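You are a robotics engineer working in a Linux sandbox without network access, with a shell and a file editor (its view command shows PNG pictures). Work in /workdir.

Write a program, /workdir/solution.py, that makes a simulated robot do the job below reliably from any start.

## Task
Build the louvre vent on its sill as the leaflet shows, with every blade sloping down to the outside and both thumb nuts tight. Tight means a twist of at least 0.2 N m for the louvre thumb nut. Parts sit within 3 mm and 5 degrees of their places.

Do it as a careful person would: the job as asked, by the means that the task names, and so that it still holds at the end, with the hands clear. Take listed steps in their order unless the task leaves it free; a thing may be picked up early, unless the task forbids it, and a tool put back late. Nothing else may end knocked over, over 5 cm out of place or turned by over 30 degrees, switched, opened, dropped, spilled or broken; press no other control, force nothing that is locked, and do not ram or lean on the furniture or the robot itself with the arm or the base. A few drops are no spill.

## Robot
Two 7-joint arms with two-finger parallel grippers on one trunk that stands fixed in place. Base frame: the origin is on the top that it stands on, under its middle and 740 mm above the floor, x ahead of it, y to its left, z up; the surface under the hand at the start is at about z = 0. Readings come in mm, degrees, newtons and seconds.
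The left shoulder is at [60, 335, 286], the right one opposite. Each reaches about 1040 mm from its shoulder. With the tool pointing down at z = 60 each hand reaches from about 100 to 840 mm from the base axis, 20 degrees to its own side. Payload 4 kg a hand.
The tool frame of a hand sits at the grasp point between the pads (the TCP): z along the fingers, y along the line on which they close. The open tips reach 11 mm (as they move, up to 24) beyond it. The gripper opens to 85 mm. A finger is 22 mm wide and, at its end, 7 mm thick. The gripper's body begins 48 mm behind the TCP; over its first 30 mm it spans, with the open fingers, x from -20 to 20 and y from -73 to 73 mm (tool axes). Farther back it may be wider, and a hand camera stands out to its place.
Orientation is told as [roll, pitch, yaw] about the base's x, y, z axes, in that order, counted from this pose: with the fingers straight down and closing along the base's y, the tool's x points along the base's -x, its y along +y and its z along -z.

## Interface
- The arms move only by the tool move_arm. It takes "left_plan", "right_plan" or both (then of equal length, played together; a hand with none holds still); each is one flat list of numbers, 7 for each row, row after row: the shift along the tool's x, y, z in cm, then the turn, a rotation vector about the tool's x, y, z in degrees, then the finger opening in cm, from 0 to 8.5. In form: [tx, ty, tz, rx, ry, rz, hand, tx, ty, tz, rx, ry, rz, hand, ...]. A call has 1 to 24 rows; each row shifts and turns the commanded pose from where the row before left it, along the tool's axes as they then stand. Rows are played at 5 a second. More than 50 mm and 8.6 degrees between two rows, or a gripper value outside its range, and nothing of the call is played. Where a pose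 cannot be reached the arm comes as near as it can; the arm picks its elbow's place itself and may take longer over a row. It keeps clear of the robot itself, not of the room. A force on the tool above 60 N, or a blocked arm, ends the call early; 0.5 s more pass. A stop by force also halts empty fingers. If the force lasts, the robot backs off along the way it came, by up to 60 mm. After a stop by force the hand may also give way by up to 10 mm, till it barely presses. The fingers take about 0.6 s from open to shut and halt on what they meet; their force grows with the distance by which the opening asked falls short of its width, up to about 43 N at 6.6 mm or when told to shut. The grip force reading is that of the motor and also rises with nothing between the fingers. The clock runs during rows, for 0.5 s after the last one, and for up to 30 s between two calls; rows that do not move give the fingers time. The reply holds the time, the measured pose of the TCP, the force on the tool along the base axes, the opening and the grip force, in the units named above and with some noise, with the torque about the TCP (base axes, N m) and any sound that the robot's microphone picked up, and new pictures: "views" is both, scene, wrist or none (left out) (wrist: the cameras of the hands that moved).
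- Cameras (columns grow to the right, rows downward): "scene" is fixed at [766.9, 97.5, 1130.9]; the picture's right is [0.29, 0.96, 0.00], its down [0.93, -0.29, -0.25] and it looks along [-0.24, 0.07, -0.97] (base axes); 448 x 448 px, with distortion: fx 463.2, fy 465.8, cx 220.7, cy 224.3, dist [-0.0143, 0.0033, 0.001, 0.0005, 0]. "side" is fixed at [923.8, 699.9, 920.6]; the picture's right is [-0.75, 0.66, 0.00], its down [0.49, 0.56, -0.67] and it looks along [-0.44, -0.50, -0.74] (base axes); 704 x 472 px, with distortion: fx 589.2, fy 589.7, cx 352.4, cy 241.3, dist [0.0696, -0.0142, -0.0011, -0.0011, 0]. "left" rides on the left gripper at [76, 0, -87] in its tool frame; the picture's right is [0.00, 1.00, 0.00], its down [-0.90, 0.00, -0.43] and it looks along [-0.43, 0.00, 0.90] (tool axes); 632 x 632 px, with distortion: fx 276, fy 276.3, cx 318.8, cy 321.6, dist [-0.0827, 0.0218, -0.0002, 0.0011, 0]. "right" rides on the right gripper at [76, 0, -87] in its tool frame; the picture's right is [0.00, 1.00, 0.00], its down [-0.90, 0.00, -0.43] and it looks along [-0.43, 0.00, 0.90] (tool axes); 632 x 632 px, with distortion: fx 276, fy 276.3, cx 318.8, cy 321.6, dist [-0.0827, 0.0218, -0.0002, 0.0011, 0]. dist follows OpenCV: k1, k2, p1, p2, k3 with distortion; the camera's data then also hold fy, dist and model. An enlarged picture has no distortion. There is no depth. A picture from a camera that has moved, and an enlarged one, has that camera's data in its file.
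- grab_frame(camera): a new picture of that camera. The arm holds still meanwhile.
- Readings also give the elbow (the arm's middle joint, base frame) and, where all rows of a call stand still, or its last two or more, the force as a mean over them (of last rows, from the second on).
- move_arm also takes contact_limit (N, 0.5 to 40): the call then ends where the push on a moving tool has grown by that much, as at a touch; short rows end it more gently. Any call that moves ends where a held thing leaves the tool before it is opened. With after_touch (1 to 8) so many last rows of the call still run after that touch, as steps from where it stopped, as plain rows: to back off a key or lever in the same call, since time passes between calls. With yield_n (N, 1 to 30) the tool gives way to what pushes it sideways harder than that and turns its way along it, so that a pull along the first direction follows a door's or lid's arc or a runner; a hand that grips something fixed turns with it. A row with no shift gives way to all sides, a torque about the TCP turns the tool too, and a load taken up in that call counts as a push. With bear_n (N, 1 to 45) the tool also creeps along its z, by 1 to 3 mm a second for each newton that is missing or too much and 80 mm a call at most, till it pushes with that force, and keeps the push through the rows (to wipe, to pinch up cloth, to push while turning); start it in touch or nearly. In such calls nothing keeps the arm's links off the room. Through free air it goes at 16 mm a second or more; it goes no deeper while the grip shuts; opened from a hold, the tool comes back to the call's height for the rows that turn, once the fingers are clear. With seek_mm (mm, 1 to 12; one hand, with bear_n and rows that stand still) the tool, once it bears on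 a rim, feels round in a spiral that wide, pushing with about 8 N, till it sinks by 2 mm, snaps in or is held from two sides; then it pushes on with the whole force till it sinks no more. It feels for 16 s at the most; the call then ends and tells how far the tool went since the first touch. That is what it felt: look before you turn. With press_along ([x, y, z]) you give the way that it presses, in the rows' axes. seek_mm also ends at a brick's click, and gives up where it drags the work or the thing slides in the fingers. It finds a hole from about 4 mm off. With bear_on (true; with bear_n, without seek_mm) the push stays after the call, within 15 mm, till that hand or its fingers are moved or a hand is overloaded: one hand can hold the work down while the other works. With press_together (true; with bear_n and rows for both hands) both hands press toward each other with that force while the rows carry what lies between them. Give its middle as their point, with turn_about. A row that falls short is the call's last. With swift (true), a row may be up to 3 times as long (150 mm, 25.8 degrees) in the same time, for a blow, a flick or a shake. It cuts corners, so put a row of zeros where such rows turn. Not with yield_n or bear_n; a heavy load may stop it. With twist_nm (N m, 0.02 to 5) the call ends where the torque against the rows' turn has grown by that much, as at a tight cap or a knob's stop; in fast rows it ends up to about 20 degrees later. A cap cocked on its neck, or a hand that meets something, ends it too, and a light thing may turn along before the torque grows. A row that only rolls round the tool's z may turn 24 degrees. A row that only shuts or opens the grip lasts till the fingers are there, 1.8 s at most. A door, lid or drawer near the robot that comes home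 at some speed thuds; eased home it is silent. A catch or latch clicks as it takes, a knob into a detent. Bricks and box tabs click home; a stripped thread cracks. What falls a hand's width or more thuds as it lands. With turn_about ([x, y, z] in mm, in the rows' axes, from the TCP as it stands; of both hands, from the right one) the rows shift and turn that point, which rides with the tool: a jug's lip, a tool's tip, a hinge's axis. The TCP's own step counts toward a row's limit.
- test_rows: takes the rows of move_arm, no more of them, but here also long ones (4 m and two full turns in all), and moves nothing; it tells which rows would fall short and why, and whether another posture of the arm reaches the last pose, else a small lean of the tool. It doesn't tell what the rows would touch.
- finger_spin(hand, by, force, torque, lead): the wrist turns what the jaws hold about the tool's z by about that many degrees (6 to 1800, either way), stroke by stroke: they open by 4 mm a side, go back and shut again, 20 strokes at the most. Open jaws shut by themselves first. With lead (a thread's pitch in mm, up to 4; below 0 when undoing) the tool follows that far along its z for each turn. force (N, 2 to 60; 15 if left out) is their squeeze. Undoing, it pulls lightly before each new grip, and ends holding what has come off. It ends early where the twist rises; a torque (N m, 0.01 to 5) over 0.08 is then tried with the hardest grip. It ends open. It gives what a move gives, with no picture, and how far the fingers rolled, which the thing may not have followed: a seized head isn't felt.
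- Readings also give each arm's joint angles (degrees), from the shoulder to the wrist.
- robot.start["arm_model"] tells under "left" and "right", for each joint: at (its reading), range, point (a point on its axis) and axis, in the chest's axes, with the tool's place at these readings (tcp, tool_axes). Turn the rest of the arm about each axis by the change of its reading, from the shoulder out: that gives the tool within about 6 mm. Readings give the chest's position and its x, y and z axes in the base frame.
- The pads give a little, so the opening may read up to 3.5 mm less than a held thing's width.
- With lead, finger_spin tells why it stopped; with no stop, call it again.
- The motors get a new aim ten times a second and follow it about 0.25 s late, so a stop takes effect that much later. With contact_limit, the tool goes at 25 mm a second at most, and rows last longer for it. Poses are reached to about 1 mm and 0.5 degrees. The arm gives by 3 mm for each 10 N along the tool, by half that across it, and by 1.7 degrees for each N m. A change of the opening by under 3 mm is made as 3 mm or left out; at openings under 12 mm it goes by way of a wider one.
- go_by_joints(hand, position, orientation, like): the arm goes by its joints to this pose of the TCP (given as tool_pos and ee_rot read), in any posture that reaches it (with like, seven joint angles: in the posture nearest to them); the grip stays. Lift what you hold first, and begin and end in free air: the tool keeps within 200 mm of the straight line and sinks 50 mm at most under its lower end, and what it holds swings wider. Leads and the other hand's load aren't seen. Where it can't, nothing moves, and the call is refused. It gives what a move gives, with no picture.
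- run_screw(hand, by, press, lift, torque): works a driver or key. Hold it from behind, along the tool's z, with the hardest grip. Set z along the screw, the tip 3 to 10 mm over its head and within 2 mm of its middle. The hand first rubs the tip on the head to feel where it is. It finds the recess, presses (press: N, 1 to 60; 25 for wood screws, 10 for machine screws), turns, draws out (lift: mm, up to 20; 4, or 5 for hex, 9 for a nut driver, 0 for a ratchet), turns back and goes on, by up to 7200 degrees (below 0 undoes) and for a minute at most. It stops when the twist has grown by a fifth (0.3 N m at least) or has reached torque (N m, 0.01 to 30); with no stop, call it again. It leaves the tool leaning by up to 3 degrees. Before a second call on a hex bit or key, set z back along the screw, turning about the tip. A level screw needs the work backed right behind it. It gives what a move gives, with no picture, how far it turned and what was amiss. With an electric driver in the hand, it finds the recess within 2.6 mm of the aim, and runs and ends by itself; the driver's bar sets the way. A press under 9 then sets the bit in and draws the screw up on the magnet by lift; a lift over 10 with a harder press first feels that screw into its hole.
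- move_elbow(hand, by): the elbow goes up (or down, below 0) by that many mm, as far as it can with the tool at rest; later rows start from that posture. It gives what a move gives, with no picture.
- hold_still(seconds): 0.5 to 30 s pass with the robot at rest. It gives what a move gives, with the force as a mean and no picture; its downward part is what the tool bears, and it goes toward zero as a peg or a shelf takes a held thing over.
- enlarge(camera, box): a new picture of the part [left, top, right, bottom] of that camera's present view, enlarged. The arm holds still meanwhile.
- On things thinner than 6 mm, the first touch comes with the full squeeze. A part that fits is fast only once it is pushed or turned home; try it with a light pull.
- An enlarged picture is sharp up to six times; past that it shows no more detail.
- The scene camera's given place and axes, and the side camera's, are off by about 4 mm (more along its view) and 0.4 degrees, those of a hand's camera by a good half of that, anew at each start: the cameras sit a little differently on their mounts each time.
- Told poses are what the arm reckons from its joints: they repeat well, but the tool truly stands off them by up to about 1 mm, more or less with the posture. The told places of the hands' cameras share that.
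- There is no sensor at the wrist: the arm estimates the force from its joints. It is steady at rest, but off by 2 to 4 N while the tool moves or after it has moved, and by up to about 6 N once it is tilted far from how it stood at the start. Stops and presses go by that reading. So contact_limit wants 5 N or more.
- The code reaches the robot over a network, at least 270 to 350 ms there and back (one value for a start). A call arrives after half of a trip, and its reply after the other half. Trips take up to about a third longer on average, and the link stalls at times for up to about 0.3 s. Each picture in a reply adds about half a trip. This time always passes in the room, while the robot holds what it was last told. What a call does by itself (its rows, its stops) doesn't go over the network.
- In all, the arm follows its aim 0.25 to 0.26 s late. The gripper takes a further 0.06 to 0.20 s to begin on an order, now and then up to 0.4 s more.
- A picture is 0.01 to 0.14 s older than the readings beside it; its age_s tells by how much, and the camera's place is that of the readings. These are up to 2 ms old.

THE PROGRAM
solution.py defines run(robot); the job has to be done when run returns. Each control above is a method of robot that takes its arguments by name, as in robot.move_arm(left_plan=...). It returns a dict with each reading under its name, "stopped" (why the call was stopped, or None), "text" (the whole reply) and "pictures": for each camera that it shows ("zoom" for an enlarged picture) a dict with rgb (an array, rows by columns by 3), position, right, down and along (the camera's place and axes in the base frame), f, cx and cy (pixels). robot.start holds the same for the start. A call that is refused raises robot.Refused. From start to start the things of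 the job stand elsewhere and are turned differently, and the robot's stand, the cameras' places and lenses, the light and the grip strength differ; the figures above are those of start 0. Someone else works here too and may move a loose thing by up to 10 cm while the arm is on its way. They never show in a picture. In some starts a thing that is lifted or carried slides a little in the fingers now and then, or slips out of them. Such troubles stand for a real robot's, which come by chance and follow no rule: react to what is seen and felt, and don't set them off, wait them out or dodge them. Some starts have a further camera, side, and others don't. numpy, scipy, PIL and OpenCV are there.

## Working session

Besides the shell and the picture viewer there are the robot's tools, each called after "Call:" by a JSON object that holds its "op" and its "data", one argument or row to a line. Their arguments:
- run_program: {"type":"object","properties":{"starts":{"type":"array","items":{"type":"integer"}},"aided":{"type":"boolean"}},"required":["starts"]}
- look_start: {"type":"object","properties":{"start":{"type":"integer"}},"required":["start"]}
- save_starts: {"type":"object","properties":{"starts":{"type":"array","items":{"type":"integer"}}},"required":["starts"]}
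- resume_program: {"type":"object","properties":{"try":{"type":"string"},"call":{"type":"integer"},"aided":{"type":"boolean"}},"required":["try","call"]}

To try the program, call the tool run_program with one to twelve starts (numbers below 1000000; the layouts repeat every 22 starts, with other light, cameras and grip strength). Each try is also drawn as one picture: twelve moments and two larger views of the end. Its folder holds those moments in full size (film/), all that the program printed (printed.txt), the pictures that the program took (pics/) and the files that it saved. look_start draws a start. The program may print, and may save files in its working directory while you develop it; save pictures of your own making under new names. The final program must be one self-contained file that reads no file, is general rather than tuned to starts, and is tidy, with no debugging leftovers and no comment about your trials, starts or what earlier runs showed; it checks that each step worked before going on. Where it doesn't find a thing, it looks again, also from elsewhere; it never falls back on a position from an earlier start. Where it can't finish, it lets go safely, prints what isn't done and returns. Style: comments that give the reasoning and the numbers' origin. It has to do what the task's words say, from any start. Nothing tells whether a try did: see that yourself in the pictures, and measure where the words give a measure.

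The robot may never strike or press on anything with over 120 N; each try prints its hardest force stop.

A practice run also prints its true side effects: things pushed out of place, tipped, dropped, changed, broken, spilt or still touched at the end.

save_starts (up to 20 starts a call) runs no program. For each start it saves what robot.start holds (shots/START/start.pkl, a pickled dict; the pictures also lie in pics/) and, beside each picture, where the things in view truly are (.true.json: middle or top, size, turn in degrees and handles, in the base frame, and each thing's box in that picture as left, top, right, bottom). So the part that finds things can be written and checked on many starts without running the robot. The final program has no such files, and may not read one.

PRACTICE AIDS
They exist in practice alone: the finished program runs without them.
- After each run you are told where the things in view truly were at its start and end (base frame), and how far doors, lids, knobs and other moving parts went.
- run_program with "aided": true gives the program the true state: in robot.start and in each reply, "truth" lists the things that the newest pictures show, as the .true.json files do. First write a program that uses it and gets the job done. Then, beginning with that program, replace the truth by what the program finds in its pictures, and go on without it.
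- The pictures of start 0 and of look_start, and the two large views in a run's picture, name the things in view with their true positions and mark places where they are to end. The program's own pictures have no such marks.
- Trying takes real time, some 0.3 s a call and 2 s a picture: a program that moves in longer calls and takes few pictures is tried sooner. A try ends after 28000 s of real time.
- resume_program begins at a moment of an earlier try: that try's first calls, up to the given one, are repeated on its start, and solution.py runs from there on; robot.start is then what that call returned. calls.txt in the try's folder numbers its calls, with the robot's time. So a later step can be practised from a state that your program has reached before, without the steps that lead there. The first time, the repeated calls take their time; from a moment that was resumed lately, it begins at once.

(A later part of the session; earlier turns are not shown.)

```bash
cd /workdir && sed -n 274,334p src/c_vision.py; cat src/d_arm.py
```

```text
def detect(pictures, kind, middle, reach, count, rest=np.eye(4), things=()):
    """Up to count (score, pose) of a kind of thing that rests on the table, the best first.
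    things: what is known to be there; it hides what is behind it and takes up its room."""
    shape = SHAPES[kind]
    small = shape.radius < 100
    found = []
    for T in proposals(pictures, shape, rest, middle, reach, 2 * count + 6):
        centre = carry(T, shape.middle)
        if any(point_gaps(centre[None], thing.boxes()).min() < 1 for thing in things if thing.kind != 'rack'):
            continue
        views = best_views(pictures, shape, T, in_the_way(things, shape, T, pictures))
        if views:
            others = in_the_way(things, shape, T, views)
            swing = 0 if spins_freely(kind, T) else 180 if shape.radius < 40 else 12
            for flip in (0, 180) if kind == 'sill' else (0,):
                found.append(home_in(views, shape, T @ turn(Z, flip), Z, (X, Y), 12 if small else 30, swing, others, 1.0))
    kept = []
    for score, T in sorted(found, key=lambda f: -f[0]):
        taken = [(kind, other) for _, other in kept] + [(t.kind, t.pose) for t in things if t.kind != 'rack']
        if not any(overlap(kind, T, *other) for other in taken):
            kept.append((score, T))
    return kept[:count]


class Clues:
    """What a picture says for (above 0) or against a part being at each pixel.  Where a known thing
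    could pass for the part it says nothing, and where one could hide it, nothing against it."""

    def __init__(self, picture, colour, things):
        self.picture = picture
        self.hides, alike, taken = (1 - picture.free for _ in range(3))
        for thing in (t for t in things if t.kind != 'rack'):
            width = max(2, round(1.5 * picture.scale(thing.middle())))
            masks = [self.hides, alike, taken]
            if thing.kind != 'leaflet':
                masks = masks[:1 + ({thing.shape.colour, colour} in ({colour}, {'grey', 'black'}))]
                points, uv, normals = edge_samples(picture, thing.shape, thing.pose, in_the_way(things, thing.shape, thing.pose, [picture]))[:3]
                along = normals[:, None, ::-1] * [[1, -1], [-1, 1]] * 2 * picture.scale(thing.middle())
                cv2.polylines(taken, np.int32(uv[:, None] + along + 0.5), False, 1, width + 1)
            for mask, lump in itertools.product(masks, thing.shape.lumps):
                outline = picture.outline(carry(thing.pose, lump))
                cv2.fillConvexPoly(mask, outline, 1)
                cv2.polylines(mask, [outline], True, 1, 2 * width)
        pixels = np.dstack(np.meshgrid(*map(np.arange, picture.size)))
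        self.colour = np.float32(np.maximum(picture.paint(colour, pixels) - 0.4, self.hides - 1.0) * (1 - alike))
        self.open = 1 - taken

    def edges(self, points, tangents, tolerance):
        """What it says about edges that run through these points, right within tolerance pixels."""
        picture = self.picture
        uv = picture.project(points)
        along = picture.project(points + tangents) - uv
        maps, step = picture.evidence(tolerance)
        bins = np.round(np.arctan2(-along[..., 0], along[..., 1]) * BINS / np.pi).astype(int) % BINS
        cell = np.clip(np.rint(uv / step).astype(int), 0, np.array(maps.shape[:0:-1]) - 1)
        said = maps[bins, cell[..., 1], cell[..., 0]] / 255 - 0.3
        return np.maximum(said, 0.2 * picture.sample(self.hides, uv, False) - 0.3) * picture.sample(self.open, uv, False)

    def rate(self, shape, axes, middles, tolerance):
        """How well the shape accounts for the picture in each of many poses, right within tolerance mm."""
        picture, tolerance = self.picture, tolerance * self.picture.scale(middles.mean(0))
# ----------------------------------------------------------------------------------------- arms

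CEILING = 205.0     # nothing on the table but the leaflet stands higher than the studs
CAMERA = pose((76, 0, -87), np.array([Y, unit((-0.902, 0, -0.432)), unit((-0.432, 0, 0.902))]).T)
# The pole in the robot's middle with its clamp, and the arms' bases (measured in pictures).
POLE = np.array([box((-20, 20), (-20, 20), (0, 1200)), box((-46, 46), (-46, 46), (0, 130))])
# The robot does not let an arm reach round the back of the pole.
BEHIND = box((-400, 0), (-20, 20), (0, 1200))
BASE = {s: column(60, s * 330, 46, (0, 300)) for s in (1, -1)}
BASES = np.r_[BASE[1], BASE[-1]]
# The arm that is not at work waits out to its own side, well above the table.
PARKED = {s: pose((117, s * 655, 380), turn(Z, 180)[:3, :3] @ DOWN) for s in (1, -1)}
PARKING = {s: np.r_[column(60, s * 330, 56, (230, 770)), [box((0, 170), (s * 370, s * 730), (300, 770))]] for s in (1, -1)}


def tip_reach(gap):
    """How far the finger tips stand beyond the TCP: they swing on links 57 mm long."""
    return np.sqrt(57.15 ** 2 - (gap / 2 - 5.4) ** 2) - 32.6


@functools.cache
def hand_boxes(gap):
    """The gripper in its tool frame, measured in pictures of it from the side.  The first two
    boxes are the pads; the first seven are what its own camera sees."""
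    tip, half = tip_reach(gap), gap / 2
    return np.array([box((-11, 11), (s * half, s * (half + 12)), (tip - 40, tip)) for s in (-1, 1)] + [
        box((-15, 15), (s * half, s * (half + 32)), (tip - 62, tip - 40)) for s in (-1, 1)] + [
        box((-19, 19), (s * max(half - 10, 0), s * (half + 42)), (-52, min(tip - 60, -39))) for s in (-1, 1)] + [
        box((-19, 19), (-63 - gap / 8, 63 + gap / 8), (-103, -49)),     # palm and links
        box((-54, -30), (-18, 18), (-122, -85)),                        # the box opposite the camera
        box((-13, 13), (-14, 14), (-26, 0), CAMERA @ turn(Z, 90)),      # the camera
        box((-38, 72), (-12, 12), (-135, -100)),                        # its stalk
        box((35, 80), (-44, 44), (-168, -138))])                        # the housing above it


def hand_clearance(poses, boxes, obstacles, floor=0.0, most=40.0):
    """The least gap, up to most, between boxes that ride on the tool and the obstacles or the floor."""
    moved = move_boxes(poses, boxes)
    lowest = moved[..., 2] - (np.abs(moved[..., 12:15]) * moved[..., 3:6]).sum(-1)
    least = np.minimum(lowest.min(1) - floor, most)
    flat = moved.reshape(-1, 15)
    if len(obstacles):
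        i, k = np.nonzero(point_gaps(flat[:, :3], obstacles) < most + np.linalg.norm(flat[:, 3:6], axis=1)[:, None])
        if len(i):
            np.minimum.at(least, i // len(boxes), box_gaps(flat[i], obstacles[k]))
    return least


class Chain:
    """One arm's kinematics, from the model that the robot gives.  Works on rows of joint angles."""

    def __init__(self, model, chest):
        self.at = np.array(model['at'], float)
        self.low, self.high = np.array(model['range'], float).T
        self.point = carry(chest, model['point'])
        self.axis = unit(model['axis']) @ chest[:3, :3].T
        self.tool = chest @ pose(model['tcp'], Rotation.from_matrix(np.array(model['tool_axes']).T).as_matrix())
        # With all joints at zero the arm stands straight up; its axes are then along z, y, z, ...
        tool, points, axes = (a[0] for a in self.forward(np.zeros((1, 7))))
        self.sign = np.sign(axes[np.arange(7), [2, 1, 2, 1, 2, 1, 2]])
        self.upright = tool[:3, :3].round()
        self.shoulder = np.r_[points[0, :2], points[1, 2]]
        self.upper, self.fore, self.hand = np.diff([points[1, 2], points[3, 2], points[5, 2], tool[2, 3]])

    def forward(self, q):
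        """Tool poses, and each joint's point and axis."""
        n = len(q)
        turns = Rotation.from_rotvec(((q - self.at)[..., None] * self.axis).reshape(-1, 3), degrees=True)
        turns = turns.as_matrix().reshape(n, 7, 3, 3)
        T = np.tile(np.eye(4), (n, 1, 1))
        points, axes = np.zeros((2, n, 7, 3))
        for j in range(7):
            points[:, j] = T[:, :3, :3] @ self.point[j] + T[:, :3, 3]
            axes[:, j] = T[:, :3, :3] @ self.axis[j]
            T[:, :3, :3] = T[:, :3, :3] @ turns[:, j]
            T[:, :3, 3] = points[:, j] - T[:, :3, :3] @ self.point[j]
        return T @ self.tool, points, axes

    def follow(self, q, goals, rounds=3):
        """Least joint motion from q to the goal poses, as the arm itself does it, and what is left over."""
        for k in range(rounds + 1):
            T, points, axes = self.forward(q)
            miss = np.c_[(goals[:, :3, 3] - T[:, :3, 3]) / 300,
                         Rotation.from_matrix(goals[:, :3, :3] @ T[:, :3, :3].swapaxes(1, 2)).as_rotvec()]
            if k == rounds:
                return q, 300 * np.linalg.norm(miss, axis=1)
            J = np.concatenate([np.cross(axes, T[:, None, :3, 3] - points) / 300, axes], 2)
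            step = J @ np.linalg.solve(J.swapaxes(1, 2) @ J + 4e-4 * np.eye(6), miss[..., None])
            q = q + np.degrees(step[..., 0]).clip(-25, 25)

    def postures(self, goals, swivel):
        """Joint angles for the goal poses with the elbow swung out of the upright by swivel degrees."""
        def about(axis, a):
            return Rotation.from_rotvec(a[:, None] * axis).as_matrix()

        wrist = goals[:, :3, 3] - self.hand * goals[:, :3, 2] - self.shoulder
        far = np.linalg.norm(wrist, axis=1).clip(150, self.upper + self.fore - 1)[:, None]
        line = unit(wrist)
        side = unit(np.cross(Z, line) + 1e-9)
        a = np.radians(swivel)[:, None]
        ahead = (self.upper ** 2 - self.fore ** 2 + far ** 2) / (2 * far)
        elbow = ahead * line + np.sqrt(np.maximum(self.upper ** 2 - ahead ** 2, 0)) * (
            np.cos(a) * np.cross(line, side) + np.sin(a) * side)
        back = np.where((elbow[:, :2] * wrist[:, :2]).sum(1) < 0, -1, 1)
        q1 = np.arctan2(back * elbow[:, 1], back * elbow[:, 0])
        q2 = back * np.arccos(unit(elbow)[:, 2])
        R = about(Z, q1) @ about(Y, q2)
        fore = (unit(far * line - elbow)[:, None] @ R)[:, 0]
        q3, q4 = np.arctan2(fore[:, 1], fore[:, 0]), np.arccos(fore[:, 2].clip(-1, 1))
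        M = (R @ about(Z, q3) @ about(Y, q4)).swapaxes(1, 2) @ goals[:, :3, :3] @ self.upright.T
        bend = np.where(M[:, 0, 2] < -0.3 * np.abs(M[:, 1, 2]), -1, 1)
        q5, q7 = np.arctan2(bend * M[:, 1, 2], bend * M[:, 0, 2]), np.arctan2(bend * M[:, 2, 1], -bend * M[:, 2, 0])
        q6 = bend * np.arccos(M[:, 2, 2].clip(-1, 1))
        return self.follow(np.degrees(np.c_[q1, q2, q3, q4, q5, q6, q7]) * self.sign, goals, 5)

    def spare(self, q):
        """Degrees left to the nearest joint limit; a nearly straight elbow counts as one."""
        return np.minimum(np.minimum(q - self.low, self.high - q).min(-1), (q[..., 3] - 12) / 2)

    def balls(self, q):
        """Tool poses, and the links as balls: middles (n, k, 3) and radii; upper arm first."""
        T, points, _ = self.forward(q)
        ends = (points[:, 1], points[:, 3], points[:, 5], T[:, :3, 3] - 128 * T[:, :3, 2])
        middles, radii = [], []
        for a, b, n, radius, joint in zip(ends, ends[1:], (7, 7, 7), (48, 44, 41), (60, 50, 44)):
            middles += [a + (b - a) * k / n for k in range(1, n + 1)]
            radii += [radius] * (n - 1) + [joint]
        return T, np.stack(middles, 1), np.array(radii, float)


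class Arm:
    """One arm: where it is, where it was told to be, and its moves."""

    def __init__(self, robot, name):
        start = robot.start
        self.robot, self.name, self.side = robot, name, 1 if name == 'left' else -1
        self.chain = Chain(start['arm_model'][name], pose(start['chest position'], np.array(start['chest axes']).T))
        self.lens = Picture(start['pictures'][name])
        self.fix = np.eye(4)    # from the camera's told pose to its true one
        self.bias = np.eye(4)   # from the sill's known place to where this arm saw it
        self.wood = None        # the table's colour in this camera
        self.offset = np.eye(4)         # from the tool's readings to where its camera's place puts it
        self.load = np.zeros((0, 15))   # what it holds, as boxes in the tool frame
        self.width = 0.0                # and how wide that is between the fingers
        self.back = []                  # the poses through which it gets back to the height of travel
        self.parked = False
        self.read(start)
        self.aim, self.opening = self.tool, 85.0

    def read(self, reply):
        def get(key):
            return np.array(reply[f'{self.name}_{key}'], float)

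        axes = Rotation.from_euler('xyz', get('ee_rot'), degrees=True).as_matrix() @ DOWN
        self.tool = self.offset @ pose(get('tool_pos'), axes)
        self.q, self.force, self.moment = get('joint angles'), get('ft_force'), get('moment')
        self.gap = float(get('finger_gap'))
        return reply

    def grips(self, width):
        # The pads give by up to 3.5 mm; on a thin blade they cannot give by half of it.
        return width - min(4.5, width / 2) < self.gap < width + 2

    def call(self, control, **arguments):
        """Works one of the robot's controls.  Gives why it was stopped, or None."""
        try:
            self.reply = self.read(getattr(self.robot, control)(**arguments))
        except self.robot.Refused as refusal:
            raise Refusal(f'{control} was refused: {refusal}') from None
        stopped = self.reply['stopped']
        if self.width and (self.gap < self.width and not self.grips(self.width) or 'left the tool' in str(stopped)):
            self.aim = self.tool
            raise Slipped(f'it slipped out of the {self.name} hand')
        return stopped

    def let_go(self, opening):
        self.load, self.width = self.load[:0], 0.0
        self.move(opening=opening, rest=1)

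    def picture(self, around=None):
        """A new picture from the hand's camera; with around, an enlargement that takes in these points."""
        if around is None:
            reply = self.robot.grab_frame(camera=self.name)
        else:
            uv = self.lens.project(around, self.tool @ CAMERA).clip(0, self.lens.size)
            half = np.clip(np.ptp(uv, axis=0).max() / 2 + 12, 53, self.lens.size.min() / 2)    # 53: six times
            middle = np.clip((uv.min(0) + uv.max(0)) / 2, half, self.lens.size - half)
            reply = self.robot.enlarge(camera=self.name, box=[int(v) for v in np.r_[middle - half, middle + half]])
        picture = Picture(reply['pictures'][self.name if around is None else 'zoom'], self.wood, self.fix)
        self.wood = picture.wood if self.wood is None else self.wood
        # The tool's readings and the camera's told place differ by about a millimetre that changes
        # slowly with the posture.  Things are placed by pictures, so the camera's word holds.
        change = pose(carry(picture.told, -CAMERA[:3, 3] @ CAMERA[:3, :3]) - self.tool[:3, 3])
        self.offset, self.tool, self.aim = change @ self.offset, change @ self.tool, change @ self.aim
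        return picture

    def settle(self):
        """In free air, what the arm is off its aim by stays the same over a short way: so the next
        move is reckoned from where it truly is."""
        self.aim = self.tool

    def boxes(self):
        """The arm as an obstacle for the other one."""
        T, middles, radii = self.chain.balls(self.q[None])
        links = [box(*(m[:, None] + [-r, r])) for m, r in zip(middles[0], radii + 10)]
        return np.r_[links, move_boxes(T[0], np.r_[hand_boxes(round(self.gap)), self.load])]

    def link_clearance(self, q, obstacles, floor=0.0):
        """Tool poses, and the least gap between the links and the obstacles, the floor, the arm's
        own base or the room behind the robot, of which nothing is known."""
        T, middles, radii = self.chain.balls(q)
        flat = middles.reshape(-1, 3)
        own, other = BASE[self.side], BASE[-self.side]
        gaps = point_gaps(flat, np.r_[obstacles, other, [BEHIND]]).min(1).reshape(len(q), -1) - radii
        gaps[:, 9:] = np.minimum(gaps, point_gaps(flat, own).min(1).reshape(len(q), -1) - radii)[:, 9:]
        gaps = np.minimum(gaps, np.minimum(middles[..., 2] - floor, middles[..., 0] + 330) - radii)
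        folded = np.linalg.norm(middles[:, -1, None] - middles[:, :4], axis=-1).min(1) - 130
        return T, np.minimum(gaps.min(1), folded)

    def rows(self, goals, opening, step):
        rows, at = [], self.aim
        for goal in goals:
            n = int(max(1, np.ceil(distance(at, goal) / step), np.ceil(angle(at, goal) / min(8.0, step / 4))))
            for a, b in itertools.pairwise([between(at, goal, k / n) for k in range(n + 1)]):
                rows.append(np.r_[apart(a, b) * [0.1, 0.1, 0.1, 1, 1, 1], opening / 10])
            at = goal
        return rows

    def move(self, *goals, opening=None, step=30.0, rest=0, **options):
        """Straight moves through the goal poses, then rest rows standing still.  Gives why the
        move was stopped, or None."""
        self.opening = self.opening if opening is None else opening
        rows = self.rows(goals, self.opening, step) + [np.r_[np.zeros(6), self.opening / 10]] * rest
        goal = goals[-1] if goals else self.aim
        for k in range(0, len(rows), 24):
            plan = [float(v) for v in np.concatenate(rows[k:k + 24])]
            stopped = self.call('move_arm', **{f'{self.name}_plan': plan}, **options)
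            if stopped:
                self.aim = self.tool
                return stopped
        # An arm that falls short carries on from where it is, not from what it was told.
        short = distance(self.tool, goal) > 8 or angle(self.tool, goal) > 3
        self.aim = self.tool if short else goal
        return 'the arm fell short' if short else None

    def go_by_joints(self, q):
        goal = self.chain.forward(q[None])[0][0]
        self.parked, self.back = False, []
        try:
            stopped = self.call('go_by_joints', hand=self.name, position=goal[:3, 3].tolist(), like=q.tolist(),
                                orientation=Rotation.from_matrix(goal[:3, :3] @ DOWN).as_euler('xyz', degrees=True).tolist())
        except Refusal:
            # The same way, in short straight steps.
            stopped = self.move(*self.chain.forward(np.linspace(self.q, q, int(np.abs(q - self.q).max() / 6) + 2))[0][1:])
        self.aim = self.tool
        if stopped or distance(self.tool, goal) > 10:
            raise Trouble(f'the {self.name} arm was stopped on its way: {stopped}')


def line_of(goals, step):
    """Poses along the straight moves through the goals, at most step apart."""
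    lines = [(a, b, int(max(distance(a, b) / step, angle(a, b) / 8)) + 1) for a, b in itertools.pairwise(goals)]
    return np.array([between(a, b, k / n) for a, b, n in lines for k in range(n)] + [goals[-1]])


def posture_merit(arm, q, miss, obstacles):
    """1 with 20 degrees left at every joint and 30 mm round the links; 0 or less will not do."""
    gap = arm.link_clearance(q, obstacles)[1]
    return np.min([(arm.chain.spare(q) - 4) / 16, (gap - 6) / 24, np.where(miss < 1, 1, -1)], 0).clip(None, 1)


def best_posture(arm, tools, obstacles):
    """The posture in which to begin the straight moves through these tool poses, and its merit."""
    swivel = np.array([0.0, -15, 15, -30, 30, -50, 50])
    first, miss = arm.chain.postures(np.tile(tools[0], (len(swivel), 1, 1)), swivel)
    q, merit = first, posture_merit(arm, first, miss, obstacles)
    for T in line_of(tools, 35)[1:]:
        if merit.max() <= 0:
            break
        was = q
        q, miss = arm.chain.follow(q, np.tile(T, (len(q), 1, 1)), 2)
        # Joints that have to swing far for a short step are near a singular posture.
        merit = np.min([merit, posture_merit(arm, q, miss, obstacles), (45 - np.abs(q - was).max(1)) / 30], 0)
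    merit *= 1 - np.abs(swivel) / 400
    return first[merit.argmax()], merit.max()


def route(arm, goal, obstacles, random, floor=CEILING, margin=25.0):
    """Postures that lead to the goal posture through free air above the floor height."""
    boxes = np.r_[hand_boxes(round(arm.gap)), arm.load]
    tall = obstacles[[box_corners(b)[:, 2].max() > floor for b in obstacles]]
    around = np.r_[tall, BASES]

    def gaps(q):
        T, links = arm.link_clearance(q, tall, floor)
        upright = np.where(T[:, 2, 2] < -0.3, 99, -99)   # what is held is not swung about
        return np.min([links, hand_clearance(T, boxes, around, floor), upright], 0)

    ends = np.array([arm.q, goal])
    at_ends = gaps(ends)

    def steps(a, b):
        return np.linspace(a, b, int(np.abs(b - a).max() / 3) + 2)

    def free(a, b):
        # Near an end that is itself close to something, the margin may be that small.
        q = steps(a, b)
        need = (at_ends - 1.5 + 0.5 * np.abs(q[:, None] - ends).max(2)).min(1)
        return (gaps(q) > np.minimum(need, margin)).all()

    def raised(q, by):
        T = arm.chain.forward(q[None])[0]
        return arm.chain.follow(q[None], shift(z=by) @ T)[0][0].clip(arm.chain.low + 3, arm.chain.high - 3)

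    def tree_search():
        trees = [[(arm.q, None)], [(goal, None)]]
        for k in range(1500):
            target = raised(ends[0] + random.random() * (ends[1] - ends[0]), 80)
            target = (target + random.normal(0, 10 + k / 25, 7)).clip(arm.chain.low + 6, arm.chain.high - 6)
            linked = []
            for tree in trees:
                near = int(np.argmin([np.linalg.norm((q - target)[:6]) for q, _ in tree]))
                for share in (1, 0.4, 0.15):
                    q = tree[near][0] + share * (target - tree[near][0])
                    if free(tree[near][0], q):
                        tree.append((q, near))
                        linked.append(share == 1)
                        break
            if linked == [True, True]:
                halves = [[], []]
                for tree, half in zip(trees, halves):
                    node = len(tree) - 1
                    while node is not None:
                        half.append(tree[node][0])
                        node = tree[node][1]
                return halves[0][::-1] + halves[1][1:]
        raise Trouble(f'no free way for the {arm.name} arm')

    simple = [[arm.q, goal]] + [[arm.q, raised(ends.mean(0), h), goal] for h in (50, 100, 170)]
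    simple += [[arm.q, raised(arm.q, h), raised(goal, h), goal] for h in (50, 100, 170)]
    way = next((w for w in simple if all(free(a, b) for a, b in itertools.pairwise(w))), None) or tree_search()
    short = [way[0]]
    while len(way) > 1:
        k = next(k for k in range(len(way) - 1, 0, -1) if k == 1 or free(way[0], way[k]))
        way = way[k:]
        short.append(way[0])

    def pieces(a, b):
        # go_by_joints takes only ways that keep within 200 mm of straight and sink 50 mm at most,
        # and it does not turn a joint the long way round.
        p = arm.chain.forward(np.linspace(a, b, 9))[0][:, :3, 3]
        bulge = np.linalg.norm(p - np.linspace(p[0], p[-1], 9), axis=1).max()
        if bulge < 140 and p[:, 2].min() > min(p[0, 2], p[-1, 2]) - 30 and np.abs(b - a).max() < 175:
            return [b]
        return pieces(a, (a + b) / 2) + pieces((a + b) / 2, b)

    return [q for a, b in itertools.pairwise(short) for q in pieces(a, b)]
```

```bash
cd /workdir && cat src/e_plan.py
```

```text
# ------------------------------------------------------------------------------ grasps and ways

HIGH = CEILING + 28     # hands and what they hold travel with their lowest point up here
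SHOULDER = np.array([60.0, 330, 286])
WRIST = 309.5           # from the TCP back to the wrist joint
WRIST_REACH = 685.0     # from the shoulder, with the elbow still bent by 40 degrees
STEEPEST = 62.0         # the most that the tool may lean from straight down

Grasp = collections.namedtuple('Grasp', 'tool width opening merit')     # tool: in the part's frame
Way = collections.namedtuple('Way', 'poses merit')                      # the part's poses; the last is its place
Plan = collections.namedtuple('Plan', 'merit arm start grasp way pick place')    # pick, place: postures


def pinches(point, closing, width, straight, leans, beyond, merit=1.0, aside=0.0, room=8.0):
    """Grasps round a point, both ways round, leant about the closing line from the straight
    approach, with the tips that far beyond the point and room to spare on either side."""
    grasps = []
    for lean, side in itertools.product(leans, (1, -1)):
        z = turn(closing, lean)[:3, :3] @ straight
        x = np.cross(closing, z)
        tool = pose(point + (beyond - tip_reach(width)) * z + aside * x, np.array([side * x, side * closing, z]).T)
        grasps.append(Grasp(tool, width, width + 2 * room, merit))
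    return grasps


def edge_on(grasp):
    """Whether this is a blade held by its faces, of which the hand's camera sees only one edge."""
    return grasp.width < 10


def edge_marks(grasp):
    """The places on that edge that tell how the blade sits, in the tool frame: the corner that is
    farthest to the camera's side, and a point next to the pads."""
    corners = carry(inverse(grasp.tool), [(x, 0, z) for x in (-101, 101) for z in (0, 45)])
    sight = corners - CAMERA[:3, 3]
    corner = corners[np.argmax(sight[:, 0] / sight[:, 2])]
    top = carry(inverse(grasp.tool), [(grasp.tool[0, 3] + 30 * np.sign(grasp.tool[0, 0]), 0, 45)])[0]
    return np.array([corner, top])


@functools.cache
def grasps_of(kind, fitting):
    """The ways to hold a part for fitting it, or else all: the others right a fallen part."""
    around, spare = range(0, 360, 15), []
    if kind.endswith('holder'):
        grasps = pinches(20 * Z, Y, 40, -Z, range(-90, 91, 5), 8)
        point = np.array([SHAPES[kind].middle[0], 0, 18])
        spare = pinches(point, Y, 40, -Z, around, 5, 0.8) + pinches(point + (0, 6, -5), X, 31, -Z, around, 4, 0.6)
    elif kind == 'blade':
        def by_faces(places, leans):
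            return [g for x in places for lean in leans
                    for g in pinches(x * X + 35 * Z, Y, 4.5, -Z, [lean], 10, (1 - abs(x) / 150) * (1 - abs(lean) / 150))]

        def by_edges(places, leans):
            # The tips stay a millimetre above a table on which it lies flat.
            return [g for x in places for lean in leans
                    for g in pinches(x * X + 22.5 * Z, Z, 45, -Y, [lean], 1.2, 0.4 - abs(x) / 400 - abs(lean) / 400, room=5)]

        # For fitting, a corner has to be in the camera's view, which reaches 49 degrees off its axis.
        grasps = [g for g in by_faces((0, -25, 25, -50, 50), (0, -15, 15, -30, 30))
                  if unit(carry(inverse(CAMERA), edge_marks(g)[0]))[2] > np.cos(np.radians(46))]
        grasps += by_edges((0, -25, 25), [0])
        spare = by_faces((0, -40, 40, -80, 80), range(-60, 61, 20)) + by_edges((-55, 55, -85, 85), (0, -25, 25))
    elif kind == 'channel':
        grasps = pinches(np.array([-3, 0, 145]), Y, 45, -Z, range(-30, 31, 15), 15)
        spare = pinches(np.array([0, 0, 135]), Y, 45, -Z, around, 5, 0.8)
        spare += [g for y in (-10, 10) for g in pinches(np.array([0, y, 135]), X, 32, -Z, np.sign(y) * np.array([-30, -45, -60]), 5, 0.6)]
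    elif kind == 'head':
        def across(x, lean):
            # Leaning, the tips stay higher, so that their corners clear the table.
            return pinches(x * X + 6 * Z, Y, 52, -Z, [lean], 3.5 - abs(lean) / 6.5, 1 - abs(x) / 100 - abs(lean) / 50)

        # Held 20 mm off its middle toward the hand's camera, one of its holes is in that camera's view.
        grasps = [g for x in (-20, 20) for lean in (0, -15, 15) for g in across(x, lean) if g.tool[0, 0] * x > 0]
        spare = [g for x in (0, -45, 45) for lean in (0, -15, 15, -30, 30) for g in across(x, lean)]
    else:
        grasps = pinches(11 * Z, Y, 26.4, -Z, [0], 7)
        spare = pinches(11 * Z, Y, 26.4, -Z, around, 3, 0.8)
        spare += [g for aside in (-7, 7) for g in pinches(11 * Z, Y, 26.4, -Z, around, 1, 0.4, aside)]
    return [g for g in grasps + ([] if fitting else spare)
            if hand_clearance(g.tool[None], hand_boxes(g.width)[6:], SHAPES[kind].boxes, -np.inf)[0] > 3]


def blade_seat(level, lean=45.0):
    """A blade with its lower edge in the holders' notch (at y -14, z 4), leaning to the inside."""
    return shift(0, -14, SILL_TOP + level * PITCH + 4) @ turn(X, lean) @ shift(z=2.25) @ turn(X, -2 * lean)


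def seat_of(kind, side, level):
    """Where a part belongs, in the sill's frame."""
    if kind == 'blade':
        return blade_seat(level)
    if kind == 'channel':
        return shift(side * (POST_X - 4), 0, SILL_TOP) @ turn(Z, 90 + 90 * side)
    return shift(side * POST_X, 0, {'head': HEAD_FOOT, 'nut': NUT_FOOT}.get(kind, SILL_TOP + level * PITCH))


def ways_to(kind, side, level):
    """The ways by which a part may come to its place, in the sill's frame."""
    seat = seat_of(kind, side, level)
    over = shift(side * POST_X, 0, STUD_TOP + 4)
    if kind == 'blade':
        # Where the hand has no room to lean all the way, the blade tips onto its ledges as it is let go.
        return [Way([shift(z=40) @ blade_seat(level, lean) @ turn(Z, yaw), blade_seat(level, lean) @ turn(Z, yaw)], merit)
                for lean, merit in ((45, 1.0), (35, 0.75), (25, 0.5)) for yaw in (0, 180)]
    if kind == 'channel':
        return [Way([seat @ shift(-35, 0, 1.5), seat], 1.0)]
    if kind == 'head':
        # It comes from the side, so that it does not hide the frame from the camera.
        return [Way([T @ turn(Z, yaw) for T in (shift(0, y, 10) @ over, over, seat)], 1.0) for yaw in (0, 180) for y in (-75, 75)]
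    if kind == 'nut':
        on = shift(z=THREAD_START - NUT_FOOT) @ seat
        return [Way([T @ turn(Z, yaw) for T in (over, on, on @ turn(Z, -120))], 1.0) for yaw in range(0, 360, 30)]
    return [Way([over, seat], 1.0)]


def way_down(T):
    """The way by which a part is set down on the table."""
    return Way([shift(z=25) @ T, T], 1.0)


def lean_of(tool):
    return float(np.degrees(np.arccos(np.clip(-tool[2, 2], -1, 1))))


def held_boxes(shape, grasp):
    return move_boxes(inverse(grasp.tool), shape.boxes)


def lifted(tool, boxes):
    """The pose straight above, from which the hand and these boxes on it can travel.  Far from
    both shoulders the hand leans back up there, or the arm would be too short."""
    toward = SHOULDER * [1, np.sign(tool[1, 3]), 1] - tool[:3, 3]
    for lean in range(0, 31, 5):
        T = pose(tool[:3, 3], turn(unit(np.cross(Z, toward)), lean)[:3, :3] @ tool[:3, :3])
        T = shift(z=max(HIGH - hand_clearance(T[None], boxes, (), most=np.inf)[0], 10)) @ T
        if np.linalg.norm(carry(T, -WRIST * Z) - toward - tool[:3, 3]) < WRIST_REACH:
            break
    return T


def way_in(shape, grasp, poses):
    """The tool's poses as it brings a part through these poses from the height of travel."""
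    tools = [T @ grasp.tool for T in poses]
    return [lifted(tools[0], np.r_[hand_boxes(grasp.width), held_boxes(shape, grasp)])] + tools


def way_out(grasp, tool):
    """The open hand's poses as it leaves a part: a finger under the part is drawn out first."""
    clear = tool @ shift(z=-30) if abs(tool[2, 1]) > 0.2 else shift(z=30) @ tool
    return [tool, clear, lifted(clear, hand_boxes(grasp.opening))]


def room_for(grasp, tools, obstacles):
    """How freely the hand passes through these poses: 1 with room to spare, 0 where it would touch.
    The pads often have to come close to something; that must not hide how close the rest comes."""
    poses = line_of(tools, 14)
    boxes = hand_boxes(grasp.opening)
    pads = np.r_[boxes[:2], hand_boxes(grasp.width)[:2]]
    if hand_clearance(poses, pads, ()).min() < 0.9:
        return 0.0
    close = hand_clearance(poses, pads, obstacles, -np.inf, 10).min()
    wide = hand_clearance(poses, boxes[2:], obstacles, 0, 22).min()
    return float(np.sqrt(ramp(close, 1, 8) * ramp(wide, 4, 22)))


def plans(arms, part, grasps, starts, ways, things, loose):
    """The choices of an arm, a start pose, a grasp and a way that bring a part to its place, best
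    first.  Each check can only lower a choice's merit, so only the leading choice is checked on."""
    obstacles = np.concatenate([POLE] + [t.boxes() for t in things if t is not part])
    movable = np.concatenate([POLE] + [t.boxes() for t in loose if t is not part])
    ways = [way for way in ways if hand_clearance(line_of([shift(z=HIGH) @ way.poses[0]] + way.poses, 20),
                                                  part.shape.boxes, movable, -np.inf).min() > 4]

    @functools.cache
    def path(g, s=None, w=None):
        tools = way_in(part.shape, grasps[g], [starts[s]] if w is None else ways[w].poses)
        return tools if w is None else tools + way_out(grasps[g], tools[-1])[1:]

    @functools.cache
    def room(g, **end):
        return room_for(grasps[g], path(g, **end), np.r_[obstacles, BASES])

    @functools.cache
    def posture(a, g, **end):
        other = PARKING[-arms[a].side]
        q, merit = best_posture(arms[a], path(g, **end), np.r_[obstacles, other])
        return q, merit * room_for(grasps[g], path(g, **end), other)

    choices = []
    for g, grasp in enumerate(grasps):
        leans = [[lean_of(T @ grasp.tool) for T in poses] for poses in (starts, [way.poses[-1] for way in ways])]
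        for (s, first), (w, _) in itertools.product(*([(k, v) for k, v in enumerate(x) if v < STEEPEST] for x in leans)):
            choices += [(-grasp.merit * ways[w].merit * (1 - (first / 100) ** 2), 0, a, s, g, w) for a in range(len(arms))]
    heapq.heapify(choices)
    while choices:
        merit, checked, a, s, g, w = heapq.heappop(choices)
        if checked == -4:
            yield Plan(-merit, arms[a], starts[s], grasps[g], ways[w], posture(a, g, s=s)[0], posture(a, g, w=w)[0])
            continue
        # The end with fewer poses goes first: one check there tells about many choices.
        end = {'s': s} if (checked % 2 == 0) == (len(starts) <= len(ways)) else {'w': w}
        factor = room(g, **end) if checked > -2 else np.sqrt(max(posture(a, g, **end)[1], 0))
        if factor > 0:
            heapq.heappush(choices, (merit * factor, checked - 1, a, s, g, w))


def viewpoints(target, far):
    """Tool poses whose camera has the target that far off, in the part of its picture that is free
    of the fingers."""
    poses = []
    for (lean, bearing), roll in itertools.product([(0, 0)] + [(28, b) for b in range(0, 360, 60)], range(0, 360, 45)):
        axes = turn(Z, bearing) @ turn(Y, lean) @ turn(Z, roll - bearing) @ pose(axes=DOWN)
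        poses.append(pose(target) @ axes @ shift(z=-far) @ turn(Y, 8) @ pose(-CAMERA[:3, 3]))
    return np.array(poses)
```

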